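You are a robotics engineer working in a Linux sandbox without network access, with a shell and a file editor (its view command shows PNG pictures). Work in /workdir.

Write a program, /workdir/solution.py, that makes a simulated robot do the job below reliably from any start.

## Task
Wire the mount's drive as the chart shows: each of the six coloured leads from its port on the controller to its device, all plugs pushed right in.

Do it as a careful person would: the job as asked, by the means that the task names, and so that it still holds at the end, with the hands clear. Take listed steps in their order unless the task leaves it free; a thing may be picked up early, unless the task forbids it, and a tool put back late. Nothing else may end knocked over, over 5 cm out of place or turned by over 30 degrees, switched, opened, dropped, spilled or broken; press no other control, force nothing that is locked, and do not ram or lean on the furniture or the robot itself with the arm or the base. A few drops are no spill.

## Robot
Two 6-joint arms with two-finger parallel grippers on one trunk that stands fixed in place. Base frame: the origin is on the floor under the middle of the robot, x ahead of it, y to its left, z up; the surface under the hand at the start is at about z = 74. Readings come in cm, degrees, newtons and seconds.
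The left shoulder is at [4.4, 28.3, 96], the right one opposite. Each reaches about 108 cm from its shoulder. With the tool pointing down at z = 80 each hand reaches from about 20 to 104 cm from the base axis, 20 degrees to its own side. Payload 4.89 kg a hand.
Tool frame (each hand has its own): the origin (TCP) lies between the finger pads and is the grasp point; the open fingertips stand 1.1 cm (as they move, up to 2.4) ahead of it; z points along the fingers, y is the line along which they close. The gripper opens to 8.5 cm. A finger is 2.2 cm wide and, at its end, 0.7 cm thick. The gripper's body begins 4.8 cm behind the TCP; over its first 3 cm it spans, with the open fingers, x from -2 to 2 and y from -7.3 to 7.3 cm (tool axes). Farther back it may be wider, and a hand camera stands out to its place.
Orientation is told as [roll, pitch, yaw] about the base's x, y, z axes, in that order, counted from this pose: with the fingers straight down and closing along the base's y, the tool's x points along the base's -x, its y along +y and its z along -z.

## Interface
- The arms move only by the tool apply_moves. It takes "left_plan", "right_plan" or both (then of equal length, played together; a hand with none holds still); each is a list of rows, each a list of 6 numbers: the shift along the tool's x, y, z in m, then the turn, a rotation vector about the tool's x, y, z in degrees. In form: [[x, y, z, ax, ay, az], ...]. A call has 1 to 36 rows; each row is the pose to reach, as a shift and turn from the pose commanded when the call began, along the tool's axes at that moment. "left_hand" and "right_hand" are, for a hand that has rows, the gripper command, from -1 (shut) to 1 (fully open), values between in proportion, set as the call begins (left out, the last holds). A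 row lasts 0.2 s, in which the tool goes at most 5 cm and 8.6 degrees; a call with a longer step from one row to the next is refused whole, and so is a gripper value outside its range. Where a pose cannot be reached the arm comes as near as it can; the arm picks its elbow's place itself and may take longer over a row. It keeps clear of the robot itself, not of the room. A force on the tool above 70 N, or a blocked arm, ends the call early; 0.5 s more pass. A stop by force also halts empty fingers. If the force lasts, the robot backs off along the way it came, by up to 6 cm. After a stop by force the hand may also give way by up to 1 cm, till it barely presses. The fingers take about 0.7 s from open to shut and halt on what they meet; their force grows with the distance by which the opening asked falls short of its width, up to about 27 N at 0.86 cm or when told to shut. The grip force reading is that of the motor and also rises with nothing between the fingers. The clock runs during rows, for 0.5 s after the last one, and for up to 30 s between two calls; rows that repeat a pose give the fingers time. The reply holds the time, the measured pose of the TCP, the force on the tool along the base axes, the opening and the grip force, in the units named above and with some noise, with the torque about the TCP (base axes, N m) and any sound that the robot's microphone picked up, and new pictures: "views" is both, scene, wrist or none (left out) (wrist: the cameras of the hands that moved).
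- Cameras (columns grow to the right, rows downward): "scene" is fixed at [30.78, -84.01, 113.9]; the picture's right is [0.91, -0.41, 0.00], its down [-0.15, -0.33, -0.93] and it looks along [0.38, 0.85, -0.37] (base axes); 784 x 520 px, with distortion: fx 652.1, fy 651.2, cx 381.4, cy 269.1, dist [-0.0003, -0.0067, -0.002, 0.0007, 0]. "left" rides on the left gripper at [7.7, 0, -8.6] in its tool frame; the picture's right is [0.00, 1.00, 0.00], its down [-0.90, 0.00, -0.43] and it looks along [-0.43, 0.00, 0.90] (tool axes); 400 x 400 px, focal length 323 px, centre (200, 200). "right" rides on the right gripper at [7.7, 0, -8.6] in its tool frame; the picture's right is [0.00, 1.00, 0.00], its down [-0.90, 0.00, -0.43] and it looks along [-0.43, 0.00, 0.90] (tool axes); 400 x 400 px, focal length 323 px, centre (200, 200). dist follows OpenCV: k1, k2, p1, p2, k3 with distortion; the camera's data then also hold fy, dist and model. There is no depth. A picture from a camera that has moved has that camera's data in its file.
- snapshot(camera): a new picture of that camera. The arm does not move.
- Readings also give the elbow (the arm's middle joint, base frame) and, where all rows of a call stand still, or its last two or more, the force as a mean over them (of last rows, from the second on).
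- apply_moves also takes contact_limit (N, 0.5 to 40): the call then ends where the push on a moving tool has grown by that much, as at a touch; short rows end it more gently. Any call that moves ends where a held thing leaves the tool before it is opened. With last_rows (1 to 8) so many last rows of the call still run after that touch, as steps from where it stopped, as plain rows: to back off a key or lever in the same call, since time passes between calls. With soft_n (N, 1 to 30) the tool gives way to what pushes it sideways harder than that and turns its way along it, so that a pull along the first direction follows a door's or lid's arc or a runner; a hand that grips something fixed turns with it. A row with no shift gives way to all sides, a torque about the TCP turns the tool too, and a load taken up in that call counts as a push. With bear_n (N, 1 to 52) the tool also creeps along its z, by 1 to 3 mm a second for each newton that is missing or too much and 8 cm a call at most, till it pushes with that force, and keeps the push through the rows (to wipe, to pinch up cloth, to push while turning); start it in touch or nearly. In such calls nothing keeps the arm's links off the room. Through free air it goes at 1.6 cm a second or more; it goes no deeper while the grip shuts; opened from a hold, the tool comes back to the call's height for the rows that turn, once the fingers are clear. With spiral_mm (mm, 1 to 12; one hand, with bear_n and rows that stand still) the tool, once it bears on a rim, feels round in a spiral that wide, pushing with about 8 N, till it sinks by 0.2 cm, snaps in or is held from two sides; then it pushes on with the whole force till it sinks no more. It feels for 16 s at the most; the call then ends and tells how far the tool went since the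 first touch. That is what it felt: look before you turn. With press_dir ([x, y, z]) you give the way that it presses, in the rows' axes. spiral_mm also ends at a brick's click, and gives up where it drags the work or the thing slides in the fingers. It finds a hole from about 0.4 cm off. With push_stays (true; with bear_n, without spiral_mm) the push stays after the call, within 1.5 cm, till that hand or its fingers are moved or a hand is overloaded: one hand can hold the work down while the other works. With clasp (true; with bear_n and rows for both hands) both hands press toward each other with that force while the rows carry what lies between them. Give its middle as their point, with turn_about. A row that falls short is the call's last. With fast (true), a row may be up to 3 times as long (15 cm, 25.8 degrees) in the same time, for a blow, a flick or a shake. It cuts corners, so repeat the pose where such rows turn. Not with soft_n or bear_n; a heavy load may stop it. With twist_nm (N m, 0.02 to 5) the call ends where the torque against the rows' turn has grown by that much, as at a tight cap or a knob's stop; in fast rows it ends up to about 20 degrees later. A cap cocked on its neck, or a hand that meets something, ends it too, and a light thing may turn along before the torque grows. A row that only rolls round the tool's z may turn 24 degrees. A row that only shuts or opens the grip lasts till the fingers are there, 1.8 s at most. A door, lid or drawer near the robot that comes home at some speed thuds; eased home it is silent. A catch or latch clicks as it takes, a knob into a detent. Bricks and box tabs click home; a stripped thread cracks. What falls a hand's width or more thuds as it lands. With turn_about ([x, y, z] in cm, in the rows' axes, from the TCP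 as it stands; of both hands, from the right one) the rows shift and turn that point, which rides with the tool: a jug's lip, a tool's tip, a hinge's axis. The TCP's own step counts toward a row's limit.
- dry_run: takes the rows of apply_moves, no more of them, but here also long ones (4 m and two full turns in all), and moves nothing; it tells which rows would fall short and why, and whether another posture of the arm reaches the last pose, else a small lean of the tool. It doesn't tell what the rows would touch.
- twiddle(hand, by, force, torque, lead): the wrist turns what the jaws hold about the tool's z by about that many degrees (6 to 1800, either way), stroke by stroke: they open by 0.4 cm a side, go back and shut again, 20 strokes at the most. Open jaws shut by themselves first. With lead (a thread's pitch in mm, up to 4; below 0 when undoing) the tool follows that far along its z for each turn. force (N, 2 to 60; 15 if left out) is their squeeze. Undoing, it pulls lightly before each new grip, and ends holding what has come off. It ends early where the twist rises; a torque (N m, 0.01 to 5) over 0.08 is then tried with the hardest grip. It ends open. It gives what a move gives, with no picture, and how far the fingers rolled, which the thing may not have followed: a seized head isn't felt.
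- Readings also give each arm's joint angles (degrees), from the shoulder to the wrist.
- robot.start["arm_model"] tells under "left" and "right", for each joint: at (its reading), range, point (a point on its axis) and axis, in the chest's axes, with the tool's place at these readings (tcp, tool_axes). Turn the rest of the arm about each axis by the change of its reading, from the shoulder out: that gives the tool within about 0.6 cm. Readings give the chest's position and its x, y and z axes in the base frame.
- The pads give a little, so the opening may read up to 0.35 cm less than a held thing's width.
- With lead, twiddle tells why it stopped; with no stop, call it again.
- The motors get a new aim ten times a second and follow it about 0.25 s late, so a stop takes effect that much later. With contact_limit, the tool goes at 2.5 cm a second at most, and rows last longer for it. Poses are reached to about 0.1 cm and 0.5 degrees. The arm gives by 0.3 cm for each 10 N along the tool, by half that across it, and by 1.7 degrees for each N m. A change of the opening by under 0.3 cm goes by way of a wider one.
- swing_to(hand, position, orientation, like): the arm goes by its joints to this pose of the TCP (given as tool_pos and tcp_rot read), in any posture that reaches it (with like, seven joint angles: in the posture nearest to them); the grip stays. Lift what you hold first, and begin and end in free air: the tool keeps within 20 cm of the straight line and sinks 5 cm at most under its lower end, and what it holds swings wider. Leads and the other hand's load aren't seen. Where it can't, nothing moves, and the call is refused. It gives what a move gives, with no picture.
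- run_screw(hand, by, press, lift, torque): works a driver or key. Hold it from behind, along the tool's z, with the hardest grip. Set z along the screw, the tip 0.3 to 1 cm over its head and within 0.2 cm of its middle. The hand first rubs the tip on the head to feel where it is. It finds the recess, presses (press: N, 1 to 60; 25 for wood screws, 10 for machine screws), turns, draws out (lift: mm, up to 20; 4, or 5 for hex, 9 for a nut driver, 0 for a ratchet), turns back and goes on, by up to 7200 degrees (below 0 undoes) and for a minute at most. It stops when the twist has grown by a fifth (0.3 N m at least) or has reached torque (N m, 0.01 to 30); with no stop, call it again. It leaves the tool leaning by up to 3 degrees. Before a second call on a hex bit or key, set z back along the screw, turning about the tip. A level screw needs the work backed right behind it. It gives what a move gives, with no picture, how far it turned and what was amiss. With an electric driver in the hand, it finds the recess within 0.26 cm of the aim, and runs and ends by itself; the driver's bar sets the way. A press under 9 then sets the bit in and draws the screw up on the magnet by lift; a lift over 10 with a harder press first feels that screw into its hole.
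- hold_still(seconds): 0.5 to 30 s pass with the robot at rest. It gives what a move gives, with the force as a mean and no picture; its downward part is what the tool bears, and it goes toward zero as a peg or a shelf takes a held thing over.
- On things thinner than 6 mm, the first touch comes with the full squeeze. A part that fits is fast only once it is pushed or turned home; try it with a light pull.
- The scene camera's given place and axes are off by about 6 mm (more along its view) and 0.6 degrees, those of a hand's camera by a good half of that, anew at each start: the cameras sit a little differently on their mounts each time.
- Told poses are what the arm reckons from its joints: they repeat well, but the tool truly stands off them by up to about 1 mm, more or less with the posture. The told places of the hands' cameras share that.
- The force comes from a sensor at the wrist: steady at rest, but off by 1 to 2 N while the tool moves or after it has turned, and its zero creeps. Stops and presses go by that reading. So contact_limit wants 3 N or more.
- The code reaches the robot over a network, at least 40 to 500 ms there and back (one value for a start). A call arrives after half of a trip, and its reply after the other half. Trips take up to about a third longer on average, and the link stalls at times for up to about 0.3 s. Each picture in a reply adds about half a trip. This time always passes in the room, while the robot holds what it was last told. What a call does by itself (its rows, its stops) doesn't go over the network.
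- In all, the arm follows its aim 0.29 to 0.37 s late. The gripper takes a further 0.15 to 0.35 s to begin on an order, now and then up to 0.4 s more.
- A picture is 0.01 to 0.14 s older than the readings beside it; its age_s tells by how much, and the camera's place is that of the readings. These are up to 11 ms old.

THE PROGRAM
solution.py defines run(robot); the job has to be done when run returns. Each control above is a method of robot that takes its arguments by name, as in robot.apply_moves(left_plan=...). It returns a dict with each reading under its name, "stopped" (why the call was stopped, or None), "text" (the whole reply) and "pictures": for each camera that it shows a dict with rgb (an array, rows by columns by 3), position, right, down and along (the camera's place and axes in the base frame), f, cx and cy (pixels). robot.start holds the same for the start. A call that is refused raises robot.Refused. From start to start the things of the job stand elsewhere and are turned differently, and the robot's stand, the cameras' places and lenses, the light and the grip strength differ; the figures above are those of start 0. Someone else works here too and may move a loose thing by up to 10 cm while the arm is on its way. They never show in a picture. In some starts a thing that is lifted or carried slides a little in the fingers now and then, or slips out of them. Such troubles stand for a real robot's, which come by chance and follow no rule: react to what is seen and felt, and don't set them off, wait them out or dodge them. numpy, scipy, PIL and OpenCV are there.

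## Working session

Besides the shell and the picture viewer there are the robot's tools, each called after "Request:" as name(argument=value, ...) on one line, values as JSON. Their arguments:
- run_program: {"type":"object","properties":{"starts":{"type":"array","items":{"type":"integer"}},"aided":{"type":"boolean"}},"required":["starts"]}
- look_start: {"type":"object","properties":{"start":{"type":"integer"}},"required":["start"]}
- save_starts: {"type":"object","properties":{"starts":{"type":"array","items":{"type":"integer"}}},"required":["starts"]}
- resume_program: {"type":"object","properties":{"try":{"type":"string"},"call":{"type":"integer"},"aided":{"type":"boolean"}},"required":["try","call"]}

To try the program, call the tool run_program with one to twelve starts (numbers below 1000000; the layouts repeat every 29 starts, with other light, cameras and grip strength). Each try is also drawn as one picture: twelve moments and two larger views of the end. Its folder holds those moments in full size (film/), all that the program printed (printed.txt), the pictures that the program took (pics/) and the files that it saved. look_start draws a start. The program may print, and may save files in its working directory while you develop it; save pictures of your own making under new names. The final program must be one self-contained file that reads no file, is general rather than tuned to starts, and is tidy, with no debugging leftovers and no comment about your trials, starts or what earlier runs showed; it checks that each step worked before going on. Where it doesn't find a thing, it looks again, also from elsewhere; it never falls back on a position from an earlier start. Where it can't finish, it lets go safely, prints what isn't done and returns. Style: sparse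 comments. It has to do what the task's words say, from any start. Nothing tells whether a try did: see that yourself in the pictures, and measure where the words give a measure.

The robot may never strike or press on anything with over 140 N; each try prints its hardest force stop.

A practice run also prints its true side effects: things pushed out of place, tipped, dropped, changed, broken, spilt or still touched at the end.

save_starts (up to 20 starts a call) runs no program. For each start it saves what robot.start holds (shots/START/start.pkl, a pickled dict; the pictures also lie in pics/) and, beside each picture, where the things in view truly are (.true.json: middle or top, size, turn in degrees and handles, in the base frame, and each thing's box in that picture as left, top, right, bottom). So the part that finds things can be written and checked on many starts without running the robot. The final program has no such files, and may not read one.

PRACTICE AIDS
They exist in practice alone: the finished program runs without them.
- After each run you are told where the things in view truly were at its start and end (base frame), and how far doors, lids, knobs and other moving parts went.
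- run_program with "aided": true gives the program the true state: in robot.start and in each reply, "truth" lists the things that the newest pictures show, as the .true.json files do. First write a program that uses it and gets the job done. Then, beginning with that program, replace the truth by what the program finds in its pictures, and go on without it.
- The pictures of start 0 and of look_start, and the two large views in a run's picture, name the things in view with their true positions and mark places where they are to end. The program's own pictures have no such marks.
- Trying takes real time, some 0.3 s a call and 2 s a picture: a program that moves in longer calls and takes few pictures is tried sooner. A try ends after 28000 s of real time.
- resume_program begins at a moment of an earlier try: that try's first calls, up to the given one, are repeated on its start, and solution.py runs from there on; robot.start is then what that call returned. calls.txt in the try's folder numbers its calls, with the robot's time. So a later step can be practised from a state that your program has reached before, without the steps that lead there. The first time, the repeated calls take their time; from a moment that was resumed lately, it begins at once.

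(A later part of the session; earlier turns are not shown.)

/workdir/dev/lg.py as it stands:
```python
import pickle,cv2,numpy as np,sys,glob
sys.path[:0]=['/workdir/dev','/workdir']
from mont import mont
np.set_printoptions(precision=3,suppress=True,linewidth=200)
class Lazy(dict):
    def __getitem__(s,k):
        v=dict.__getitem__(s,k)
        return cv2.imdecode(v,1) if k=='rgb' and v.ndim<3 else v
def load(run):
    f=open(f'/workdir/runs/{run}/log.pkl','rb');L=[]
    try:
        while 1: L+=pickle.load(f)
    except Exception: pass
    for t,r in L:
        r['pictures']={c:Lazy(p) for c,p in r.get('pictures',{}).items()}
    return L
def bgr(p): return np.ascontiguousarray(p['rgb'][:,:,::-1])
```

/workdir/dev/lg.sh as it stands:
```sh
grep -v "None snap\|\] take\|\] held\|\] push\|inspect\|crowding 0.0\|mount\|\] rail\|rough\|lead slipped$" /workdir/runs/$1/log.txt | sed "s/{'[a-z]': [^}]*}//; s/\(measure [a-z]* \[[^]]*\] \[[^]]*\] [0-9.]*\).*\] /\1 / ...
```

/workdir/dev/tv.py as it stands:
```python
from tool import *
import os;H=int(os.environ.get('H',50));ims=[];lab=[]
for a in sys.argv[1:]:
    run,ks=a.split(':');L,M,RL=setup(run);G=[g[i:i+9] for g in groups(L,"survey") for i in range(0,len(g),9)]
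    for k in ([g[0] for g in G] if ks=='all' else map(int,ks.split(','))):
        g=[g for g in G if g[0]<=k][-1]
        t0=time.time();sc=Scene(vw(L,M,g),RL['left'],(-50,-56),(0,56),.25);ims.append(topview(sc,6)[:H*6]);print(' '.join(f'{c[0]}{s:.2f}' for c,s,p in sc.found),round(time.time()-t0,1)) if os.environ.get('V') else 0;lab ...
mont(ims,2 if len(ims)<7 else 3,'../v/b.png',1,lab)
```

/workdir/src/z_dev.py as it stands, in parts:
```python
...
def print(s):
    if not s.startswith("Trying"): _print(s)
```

View /workdir/v/b.png

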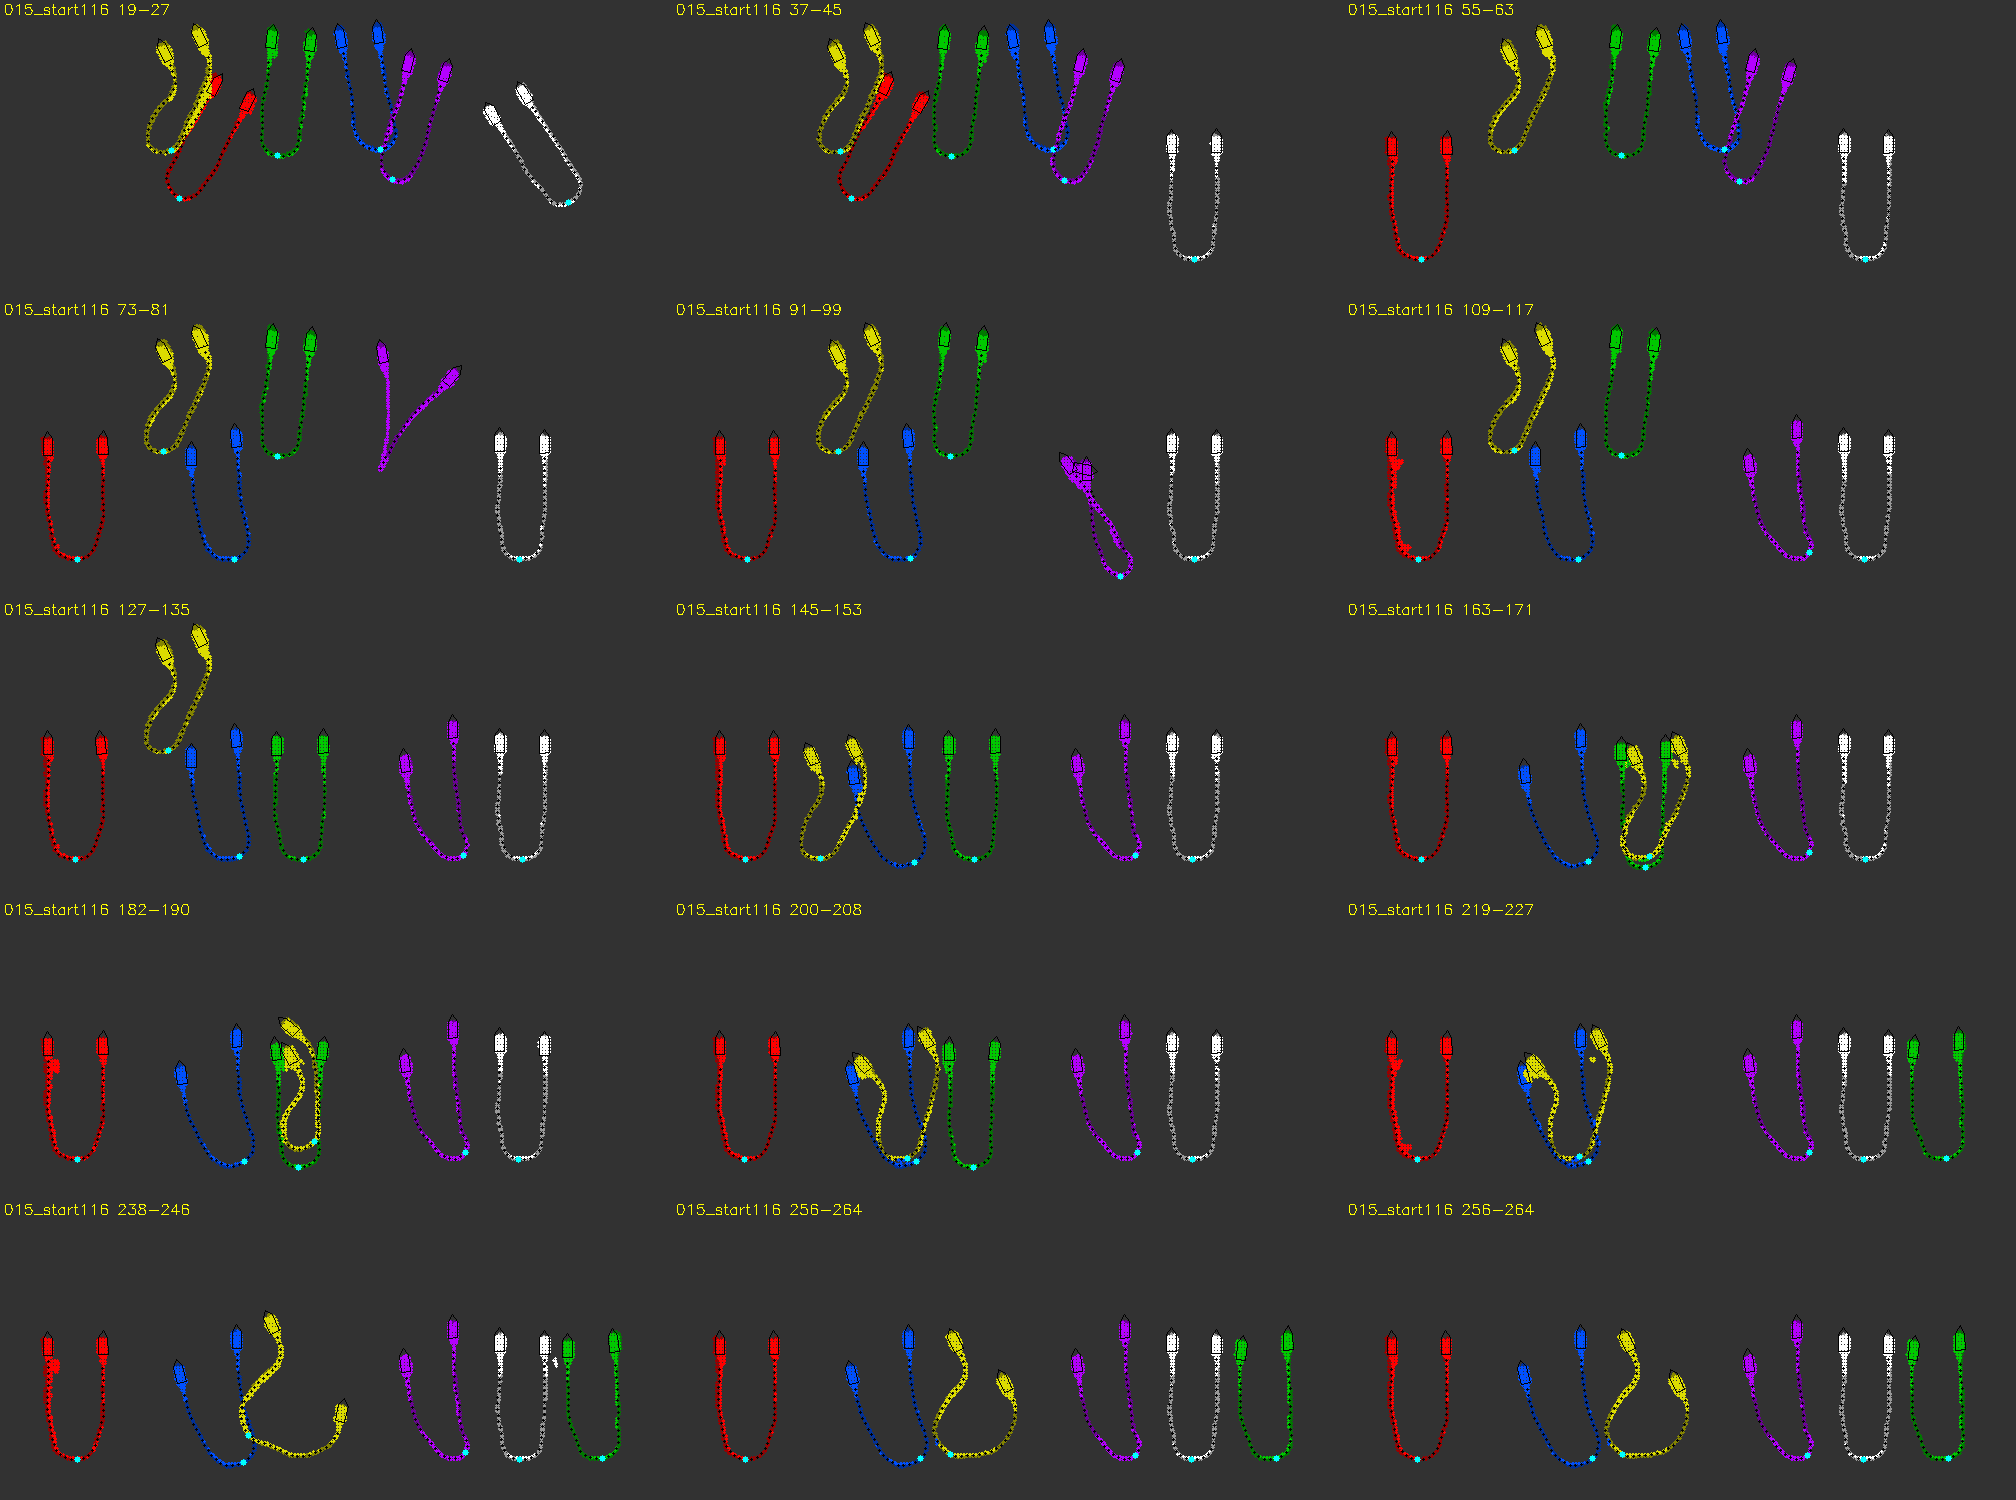

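```bash
cd /workdir/dev; sh lg.sh 015_start116 150 230; python3 - <<'EOF'
from tool import *
L=load('015_start116')
for k in (176,177): print(L[k][1]['text'][:1100]);print()
r=L[177][1];print(np.array(r['args']['left_plan'])[[0,8,9,10,-1]],len(r['args']['left_plan']))
EOF
python3 tv.py 015_start126:27,63,99,135,153,171,189,207,225,243,262,378
```

```text
[153] plan 50.401 yellow>6 blue>18.5 {'yb': 2.1}
[153] lay yellow left [[-42.3, 31.3, 0.2], [-42.0, 6.0, 0.4]] -84 -90 24.000
[171] plan 59.381 yellow>18.5 green>6 {'yg': 6.0, 'gy': 0.5}
[171] lay yellow left [[-32.9, 7.0, 0.4], [-42.0, 18.5, 0.4]] -32 90 36.000
[177] ! lay/ease stopped in row 10 (left hand): the arm was blocked (hand on something outside) None []
[177] cable 0.350
[181] TROUBLE the yellow lead slipped or caught
[190] plan 70.004 yellow>18.5 green>6 {'yg': 7.5, 'gy': 2.0}
[190] lay yellow left [[-40.5, 5.8, 0.5], [-42.0, 18.5, 0.4]] -84 -90 26.000
[208] plan 88.328 green>-43.5 yellow>6 blue>18.5 {'yb': 5.1, 'by': 0.5}
[208] lay green right [[-43.5, 6.6, 0.3], [-42.0, -43.5, 0.4]] 80 90 24.000
[227] plan 75.351 yellow>6 blue>18.5 {'yb': 7.0, 'by': 0.5}
[227] lay yellow left [[-33.0, 12.9, 0.3], [-42.0, 6.0, 0.4]] -16 -90 33.000
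t: 740.4
left_tool_pos: [61.04, 1.1, 114.43]
left_tcp_rot: [-0.5, 0.0, -32.1]
left_contact_force: [-0.1, -0.7, -1.1]
left_mean force: [0.11, -0.34, -1.04]
left_ft_torque: [0.05, -0.02, -0.01]
left_opening: 0.35
left_grip_force: 23.7
left_joint angles: [25.2, 25.4, 0.0, 58.4, 83.8, 89.5, -6.9]
left_elbow: [22.21, 33.6, 134.4]
right_tool_pos: [52.08, -47.9, 100.17]
right_tcp_rot: [-0.2, 0.1, 0.0]
right_contact_force: [4.2, 2.5, -2.1]
right_mean force: [4.22, 2.48, -2.32]
right_ft_torque: [-0.32, 0.68, -0.02]
right_opening: 8.5
right_grip_force: 0.1
right_joint angles: [-23.9, -2.8, 0.0, 113.8, 111.1, 90.2, -24.0]
right_elbow: [4.4, -40.5, 138.41]
left joints allow a turn about the tool's z of: [160.0, -180.0]
chest position: [0.0, -0.0, 96.01]
chest axes: [[1.0, 0.0, 0.0], [0.0, 1.0, 0.0], [0.0, 0.0, 1.0]]

t: 746.2
left_tool_pos: [70.36, 7.04, 114.49]
left_tcp_rot: [-0.1, 0.2, 32.9]
left_contact_force: [4.0, -0.8, 2.2]
left_ft_torque: [0.16, 0.55, 0.06]
left_opening: 0.35
left_grip_force: 23.8
left_joint angles: [17.9, 33.9, 0.0, 45.2, 79.0, 89.8, 50.8]
left_elbow: [28.39, 34.0, 131.3]
right_tool_pos: [51.99, -47.85, 100.29]
right_tcp_rot: [-0.3, 0.0, 0.0]
right_contact_force: [4.4, 2.4, -2.5]
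right_ft_torque: [-0.32, 0.72, -0.02]
right_opening: 8.5
right_grip_force: 0.1
right_joint angles: [-23.9, -2.8, 0.0, 113.8, 111.1, 90.2, -24.0]
right_elbow: [4.4, -40.5, 138.41]
left joints allow a turn about the tool's z of: [220.0, -120.0]
the left wrist leant on something, up to 72 N
chest position: [-0.11, 0.07, 96.0]
chest axes: [[1.0, 0.0, 0.0014], [0.0, 1.0, -0.0008], [-0.0014, 0.0008, 1.0]]
hardest press of base, trunk or arm so far: 71 N
stops so far: 1
stopped in row 10 (left hand): the arm was blocked (hand on something outside); the commanded pose is now the measured one

[[  -0.01    0.01   -0.     -0.02   -0.03   -7.63]
 [  -0.05    0.11   -0.     -0.17   -0.3   -68.65]
 [  -0.06    0.12   -0.     -0.18   -0.33  -76.28]
 [  -0.07    0.13   -0.     -0.2    -0.37  -83.9 ]
 [  -0.09    0.19   -0.     -0.29   -0.53 -122.04]] 18
```

View /workdir/v/b.png

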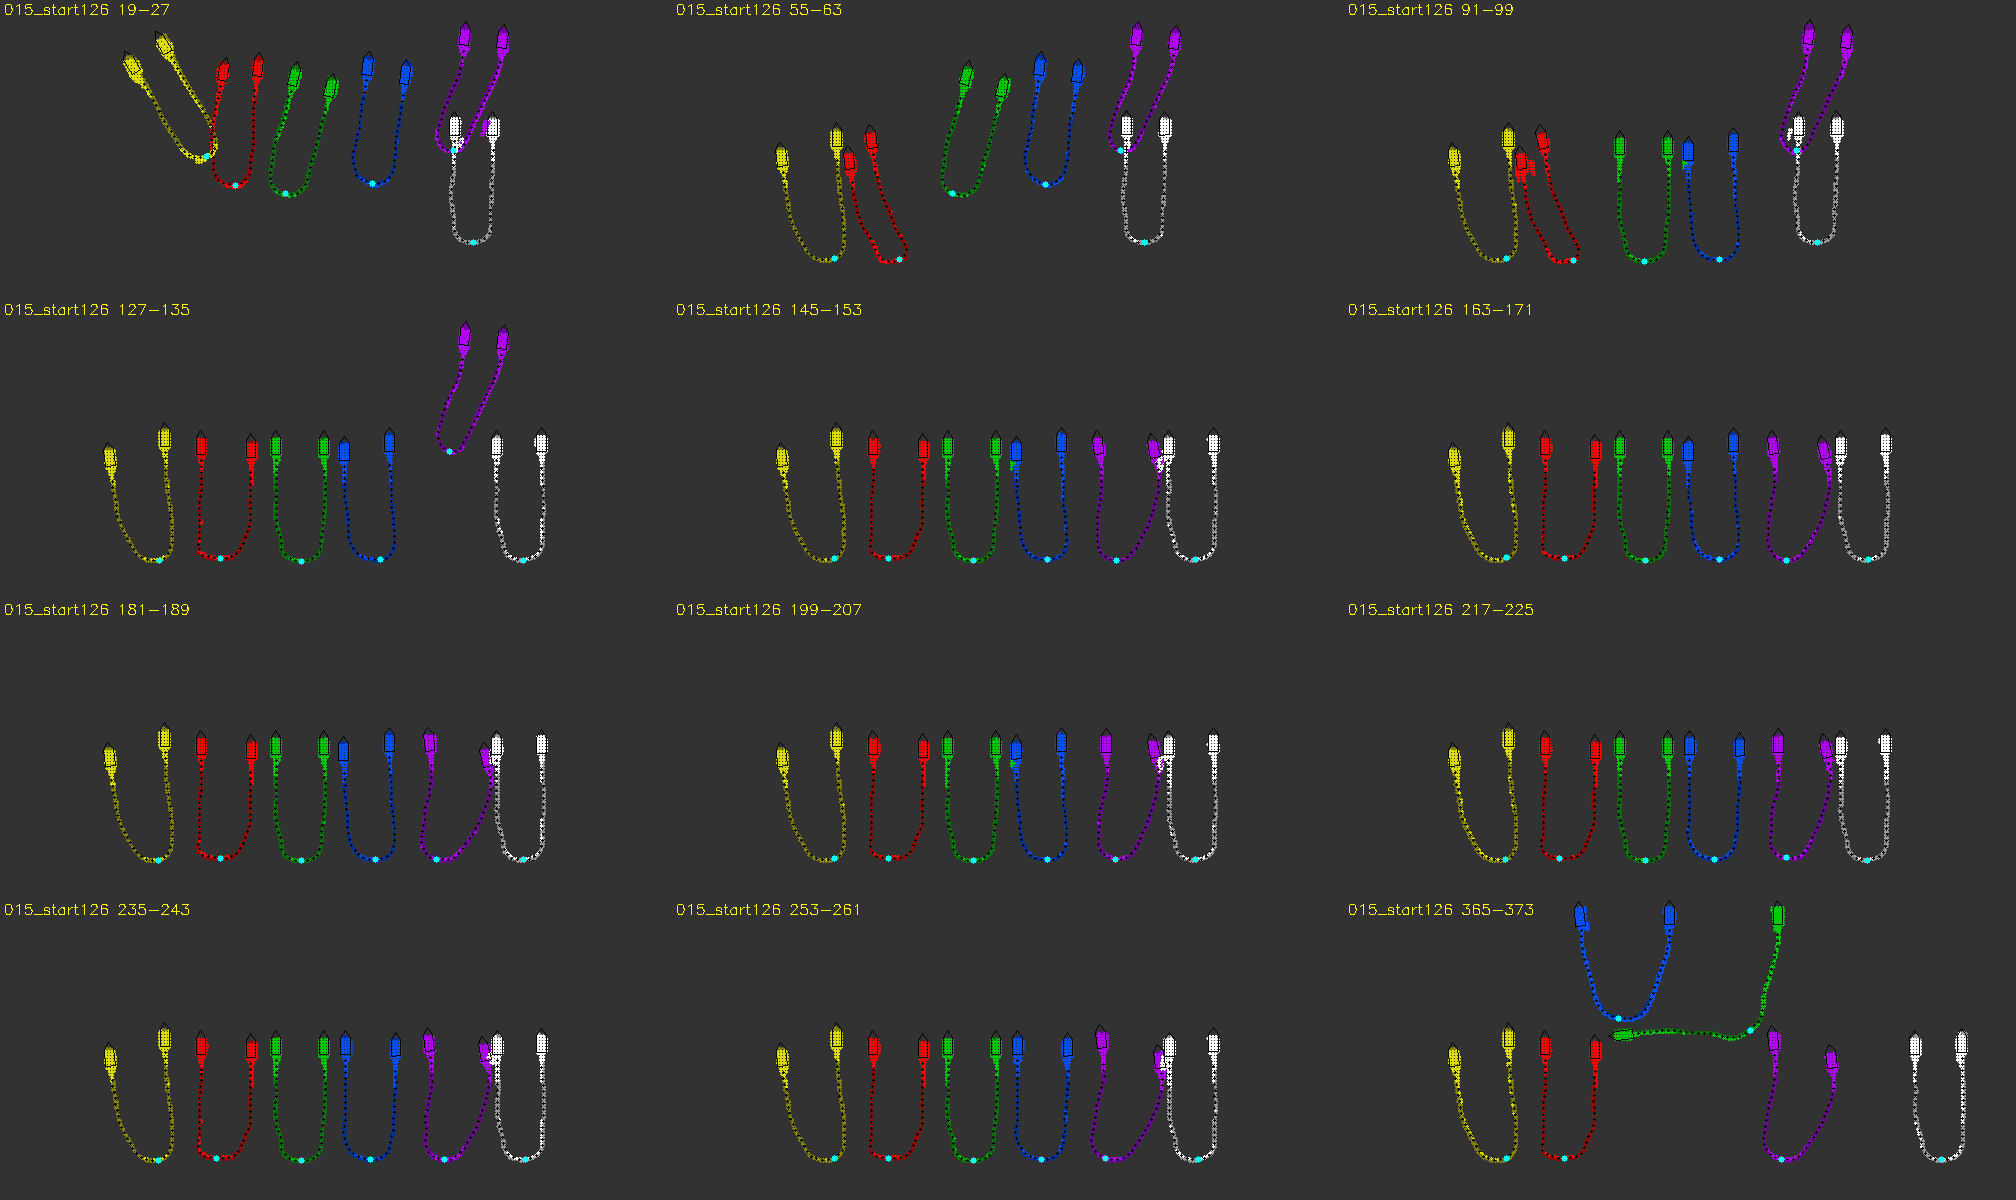

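```bash
cd /workdir && wc -l src/* && cat build.sh && cat src/a_head.py src/d_arms.py
```

```text
  150 src/a_head.py
  252 src/b_view.py
  225 src/c_leads.py
   78 src/d_arms.py
  522 src/e_job.py
   42 src/z_dev.py
 1269 total
cd /workdir
if [ "$1" = final ]; then
python3 - <<'PY'
import re,glob
parts=[open(f).read().strip('\n') for f in sorted(glob.glob('src/[a-e]_*.py'))]
s='\n\n\n'.join(parts)+'\n'
s=''.join(l for l in s.splitlines(True) if not l.lstrip().startswith('debug(') and '# DEV' not in l)
open('solution.py','w').write(s)
PY
else
for f in src/[a-e]_*.py src/z_dev.py $1; do cat $f; echo; echo; done > solution.py
fi
python3 -c "import solution"
"""Wires the mount drive: six leads, each from its port on the controller to its device.

Lengths are in cm, angles in degrees. The rail's frame has its origin on the table under the
middle of the controller's front, x into the sockets and y to the left. A plug's frame has its
origin in the middle of its body, x toward its tip and y across its width.
"""
import itertools
from collections import Counter, namedtuple
from contextlib import suppress
from functools import cached_property, lru_cache

import cv2
import numpy as np
from scipy import ndimage
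from scipy.optimize import least_squares
from scipy.spatial import KDTree
from scipy.spatial.transform import Rotation

HANDS = ("left", "right")
SIDE = {"left": 1, "right": -1}
TABLE = 74.0

# The chart. sockets: y of the port and of the device on the rail; tip: length of the plug's metal;
# rim: the socket rim's radius, or its half width and half height.
Lead = namedtuple("Lead", "sockets tip rim names")
LEADS = {
    "red": Lead((8.5, 32.5), 1.0, (0.36,), ("POWER", "BATTERY")),
    "yellow": Lead((5.1, 24.0), 1.3, (0.69, 0.49), ("ALT", "ALT MOTOR")),
    "blue": Lead((1.7, 16.5), 1.3, (0.69, 0.49), ("AZ", "AZ MOTOR")),
    "green": Lead((-1.7, -16.5), 1.4, (0.27,), ("FOCUS", "FOCUS MOTOR")),
    "white": Lead((-5.1, -24.0), 0.9, (0.72, 0.32), ("PAD", "PAD")),
    "purple": Lead((-8.5, -32.5), 1.4, (0.27,), ("CAM", "CAM")),
}
COLOURS = list(LEADS)
SOCKETS = {y: colour for colour, lead in LEADS.items() for y in lead.sockets}
SOCKET_Z = 3.4
BOARD_Z = 1.4
BOXES = ((32.5, 7.4), (24, 4.9), (16.5, 4.9), (0, 21.2), (-16.5, 4.5), (-24, 5.4), (-32.5, 6.0))
BODY = np.array([1.4, 0.8, 0.7])
ROUNDING = 0.24
SLEEVE_END = 2.4
CABLE_LENGTH = 38

# log(R/G) and log(B/G) of each lead, counted from those of the table's wood.
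TINTS = np.array([(0.85, 0.17), (0.0, -0.9), (-0.58, 0.85), (-0.66, -0.18), (-0.18, 0.18), (0.33, 1.15)])

DOWN = np.diag([-1.0, 1.0, -1.0])
UP = np.array([0.0, 0.0, 1.0])


class Trouble(Exception):
    """A step did not work."""


# ---------------------------------------------------------------- geometry

def euler(roll=0.0, pitch=0.0, yaw=0.0):
    return Rotation.from_euler("xyz", [roll, pitch, yaw], degrees=True).as_matrix()


def turn(vector):
    return cv2.Rodrigues(np.radians(np.asarray(vector, float)))[0]


def turn_vector(matrix):
    return Rotation.from_matrix(matrix).as_rotvec(degrees=True)


def norm(v):
    return np.linalg.norm(v, axis=-1)


def unit(v):
    return v / np.maximum(norm(v), 1e-9)[..., None]


def heading(v):
    return np.degrees(np.arctan2(v[1], v[0]))


def corners(xs, ys, zs):
    return np.array(list(itertools.product(xs, ys, zs)), float)


class Pose:
    def __init__(self, p, R=np.eye(3)):
        self.p, self.R = np.array(p, float), np.array(R, float)

    def __matmul__(self, other):
        return Pose(self.out(other.p), self.R @ other.R)

    def inverse(self):
        return Pose(-self.p @ self.R, self.R.T)

    def out(self, points):
        return np.asarray(points, float) @ self.R.T + self.p

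    def into(self, points):
        return (np.asarray(points, float) - self.p) @ self.R

    def shifted(self, by):
        return Pose(self.p + by, self.R)

    def rolled(self, by):
        return Pose(self.p, self.R @ euler(by))


CAMERA_LEAN = 25.47
NOMINAL_MOUNT = Pose([7.7, 0, -8.6], euler(0, -CAMERA_LEAN, 0) @ euler(0, 0, 90))


def fingertip(opening):
    """How far the fingertips stand ahead of the TCP; they swing on a 5.75 cm link."""
    return np.sqrt(5.75 ** 2 - (opening / 2 - 0.55) ** 2) - 3.3


def finger_parts(opening):
    """The corners of the convex parts of both fingers: pad, back and linkage (tool frame)."""
    y, z = opening / 2, fingertip(opening)
    parts = (corners((-1.1, 1.1), (y, y + 0.8), (z - 3.8, z)),
             corners((-0.8, 0.8), (y + 0.1, y + 1.5), (z - 3.8, z - 0.3)),
             np.vstack([corners((-2, 2), (y + 0.1, y + 3.3), (z - 3.8,)), corners((-2, 2), (0.7, 7.0), (-8,))]))
    return [part * [1, side, 1] for part in parts for side in (1, -1)]


@lru_cache
def gripper_points(opening):
    """Points spread over the fingers, the gripper's body and its camera (tool frame)."""
    parts = finger_parts(opening) + [corners((-4, 10), (-4, 4), (-6.5, -14))]
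    return np.vstack([np.linspace(a, b, 6) for part in parts for a, b in itertools.combinations(part, 2)])


def reach_left(hand, tool):
    """How much farther than to this pose the arm could stretch."""
    x, y, z = tool.out([0, 0, -24.2]) - [6, 42 * SIDE[hand], 96]
    return 91.5 - np.sqrt(max(x ** 2 + y ** 2 - 13.4 ** 2, 0) + z ** 2)


def wrist_turn(hand, tool):
    """The angle of the arm's last joint at a pose that points down."""
    arm = tool.out([0, 0, -24.2])[:2] - [6, 42 * SIDE[hand]]
    return heading(-tool.R[:, 0]) - heading(arm) - SIDE[hand] * np.degrees(13.4 / norm(arm))


def aim(target, distance, tilt, yaw=0.0, roll=0.0):
    """The tool pose whose camera looks at target, tilt away from straight down."""
    R = euler(0, CAMERA_LEAN - tilt, yaw) @ DOWN @ NOMINAL_MOUNT.R @ euler(0, 0, roll)
    return Pose(target - distance * R[:, 2], R) @ NOMINAL_MOUNT.inverse()


# ---------------------------------------------------------------- the arms

class Arms:
    def __init__(self, robot):
        self.robot = robot
        self.now = robot.start
        self.mounts = {hand: NOMINAL_MOUNT for hand in HANDS}

    def pose(self, hand):
        return Pose(self.now[hand + "_tool_pos"], euler(*self.now[hand + "_tcp_rot"]) @ DOWN)

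    def opening(self, hand):
        return self.now[hand + "_opening"]

    def force(self, hand):
        return np.array(self.now.get(hand + "_mean force", self.now[hand + "_contact_force"]))

    def play(self, plans, settle=0, opening=None, look=False, **options):
        """Plays rows for one hand or both; gives the views at the end if asked to look."""
        length = max(map(len, plans.values())) + settle
        for hand, rows in plans.items():
            options[hand + "_plan"] = rows + rows[-1:] * (length - len(rows))
            if opening is not None:
                options[hand + "_hand"] = float(np.clip(opening / 4.25 - 1, -1, 1))
        if look:
            options["views"] = "wrist"
        try:
            self.now = self.robot.apply_moves(**options)
        except self.robot.Refused as refusal:
            raise Trouble(f"a move was refused: {refusal}") from refusal
        return [View(self.now, hand, self.mounts[hand]) for hand in plans if look]

    def rows(self, hand, path, step):
        start = last = self.pose(hand)
        rows = []
        for goal in path:
            shift, spin = goal.p - last.p, turn_vector(last.R.T @ goal.R)
            count = int(max(norm(shift) / step, norm(spin) / 8)) + 1
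            for share in np.arange(1, count + 1) / count:
                row = start.inverse() @ Pose(last.p + share * shift, last.R @ turn(share * spin))
                rows.append(np.r_[row.p / 100, turn_vector(row.R)].tolist())
            last = goal
        return rows

    def move(self, paths, step=4.5, settle=0, look=False, **options):
        """Takes each hand to a pose, or through a list of poses, in straight lines."""
        starts = {hand: self.pose(hand) for hand in paths}
        plans = {hand: self.rows(hand, path if isinstance(path, list) else [path], step)
                 for hand, path in paths.items()}
        if max(map(len, plans.values())) <= 32:
            return self.play(plans, max(settle, 2 * look), look=look, **options)
        self.play({hand: rows[:30] for hand, rows in plans.items()}, **options)
        if self.now["stopped"]:
            return self.play({hand: [[0.0] * 6] for hand in plans}, 2, look=True) if look else []
        rest = {hand: [starts[hand] @ Pose(100 * np.array(row[:3]), turn(row[3:]))
                       for row in rows[min(30, len(rows) - 1):]] for hand, rows in plans.items()}
        return self.move(rest, step + 0.01, settle, look, **options)

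    def ease(self, hand, path, step, **options):
        """Goes through poses till something resists. The force reading drifts as the hand turns."""
        spin = max(norm(turn_vector(self.pose(hand).R.T @ goal.R)) for goal in path)
        return self.move({hand: path}, step, contact_limit=8 + 0.1 * spin, **options)

    def place(self, hand, goal):
        """Takes the hand to a pose nearby, as exactly as it goes."""
        for _ in range(3):
            self.move({hand: goal}, step=0.5, settle=2)
            if norm(self.pose(hand).p - goal.p) < 0.06:
                return

    def nudge(self, hand, by=(0, 0, 0), step=0.2, settle=2, **options):
        """Shifts the hand's aim by a vector in the base frame."""
        shift = np.asarray(by, float) @ self.pose(hand).R
        count = int(norm(shift) / step) + 1
        rows = [np.r_[shift * k / count / 100, 0, 0, 0].tolist() for k in range(1, count + 1)]
        return self.play({hand: rows}, settle, **options)
```

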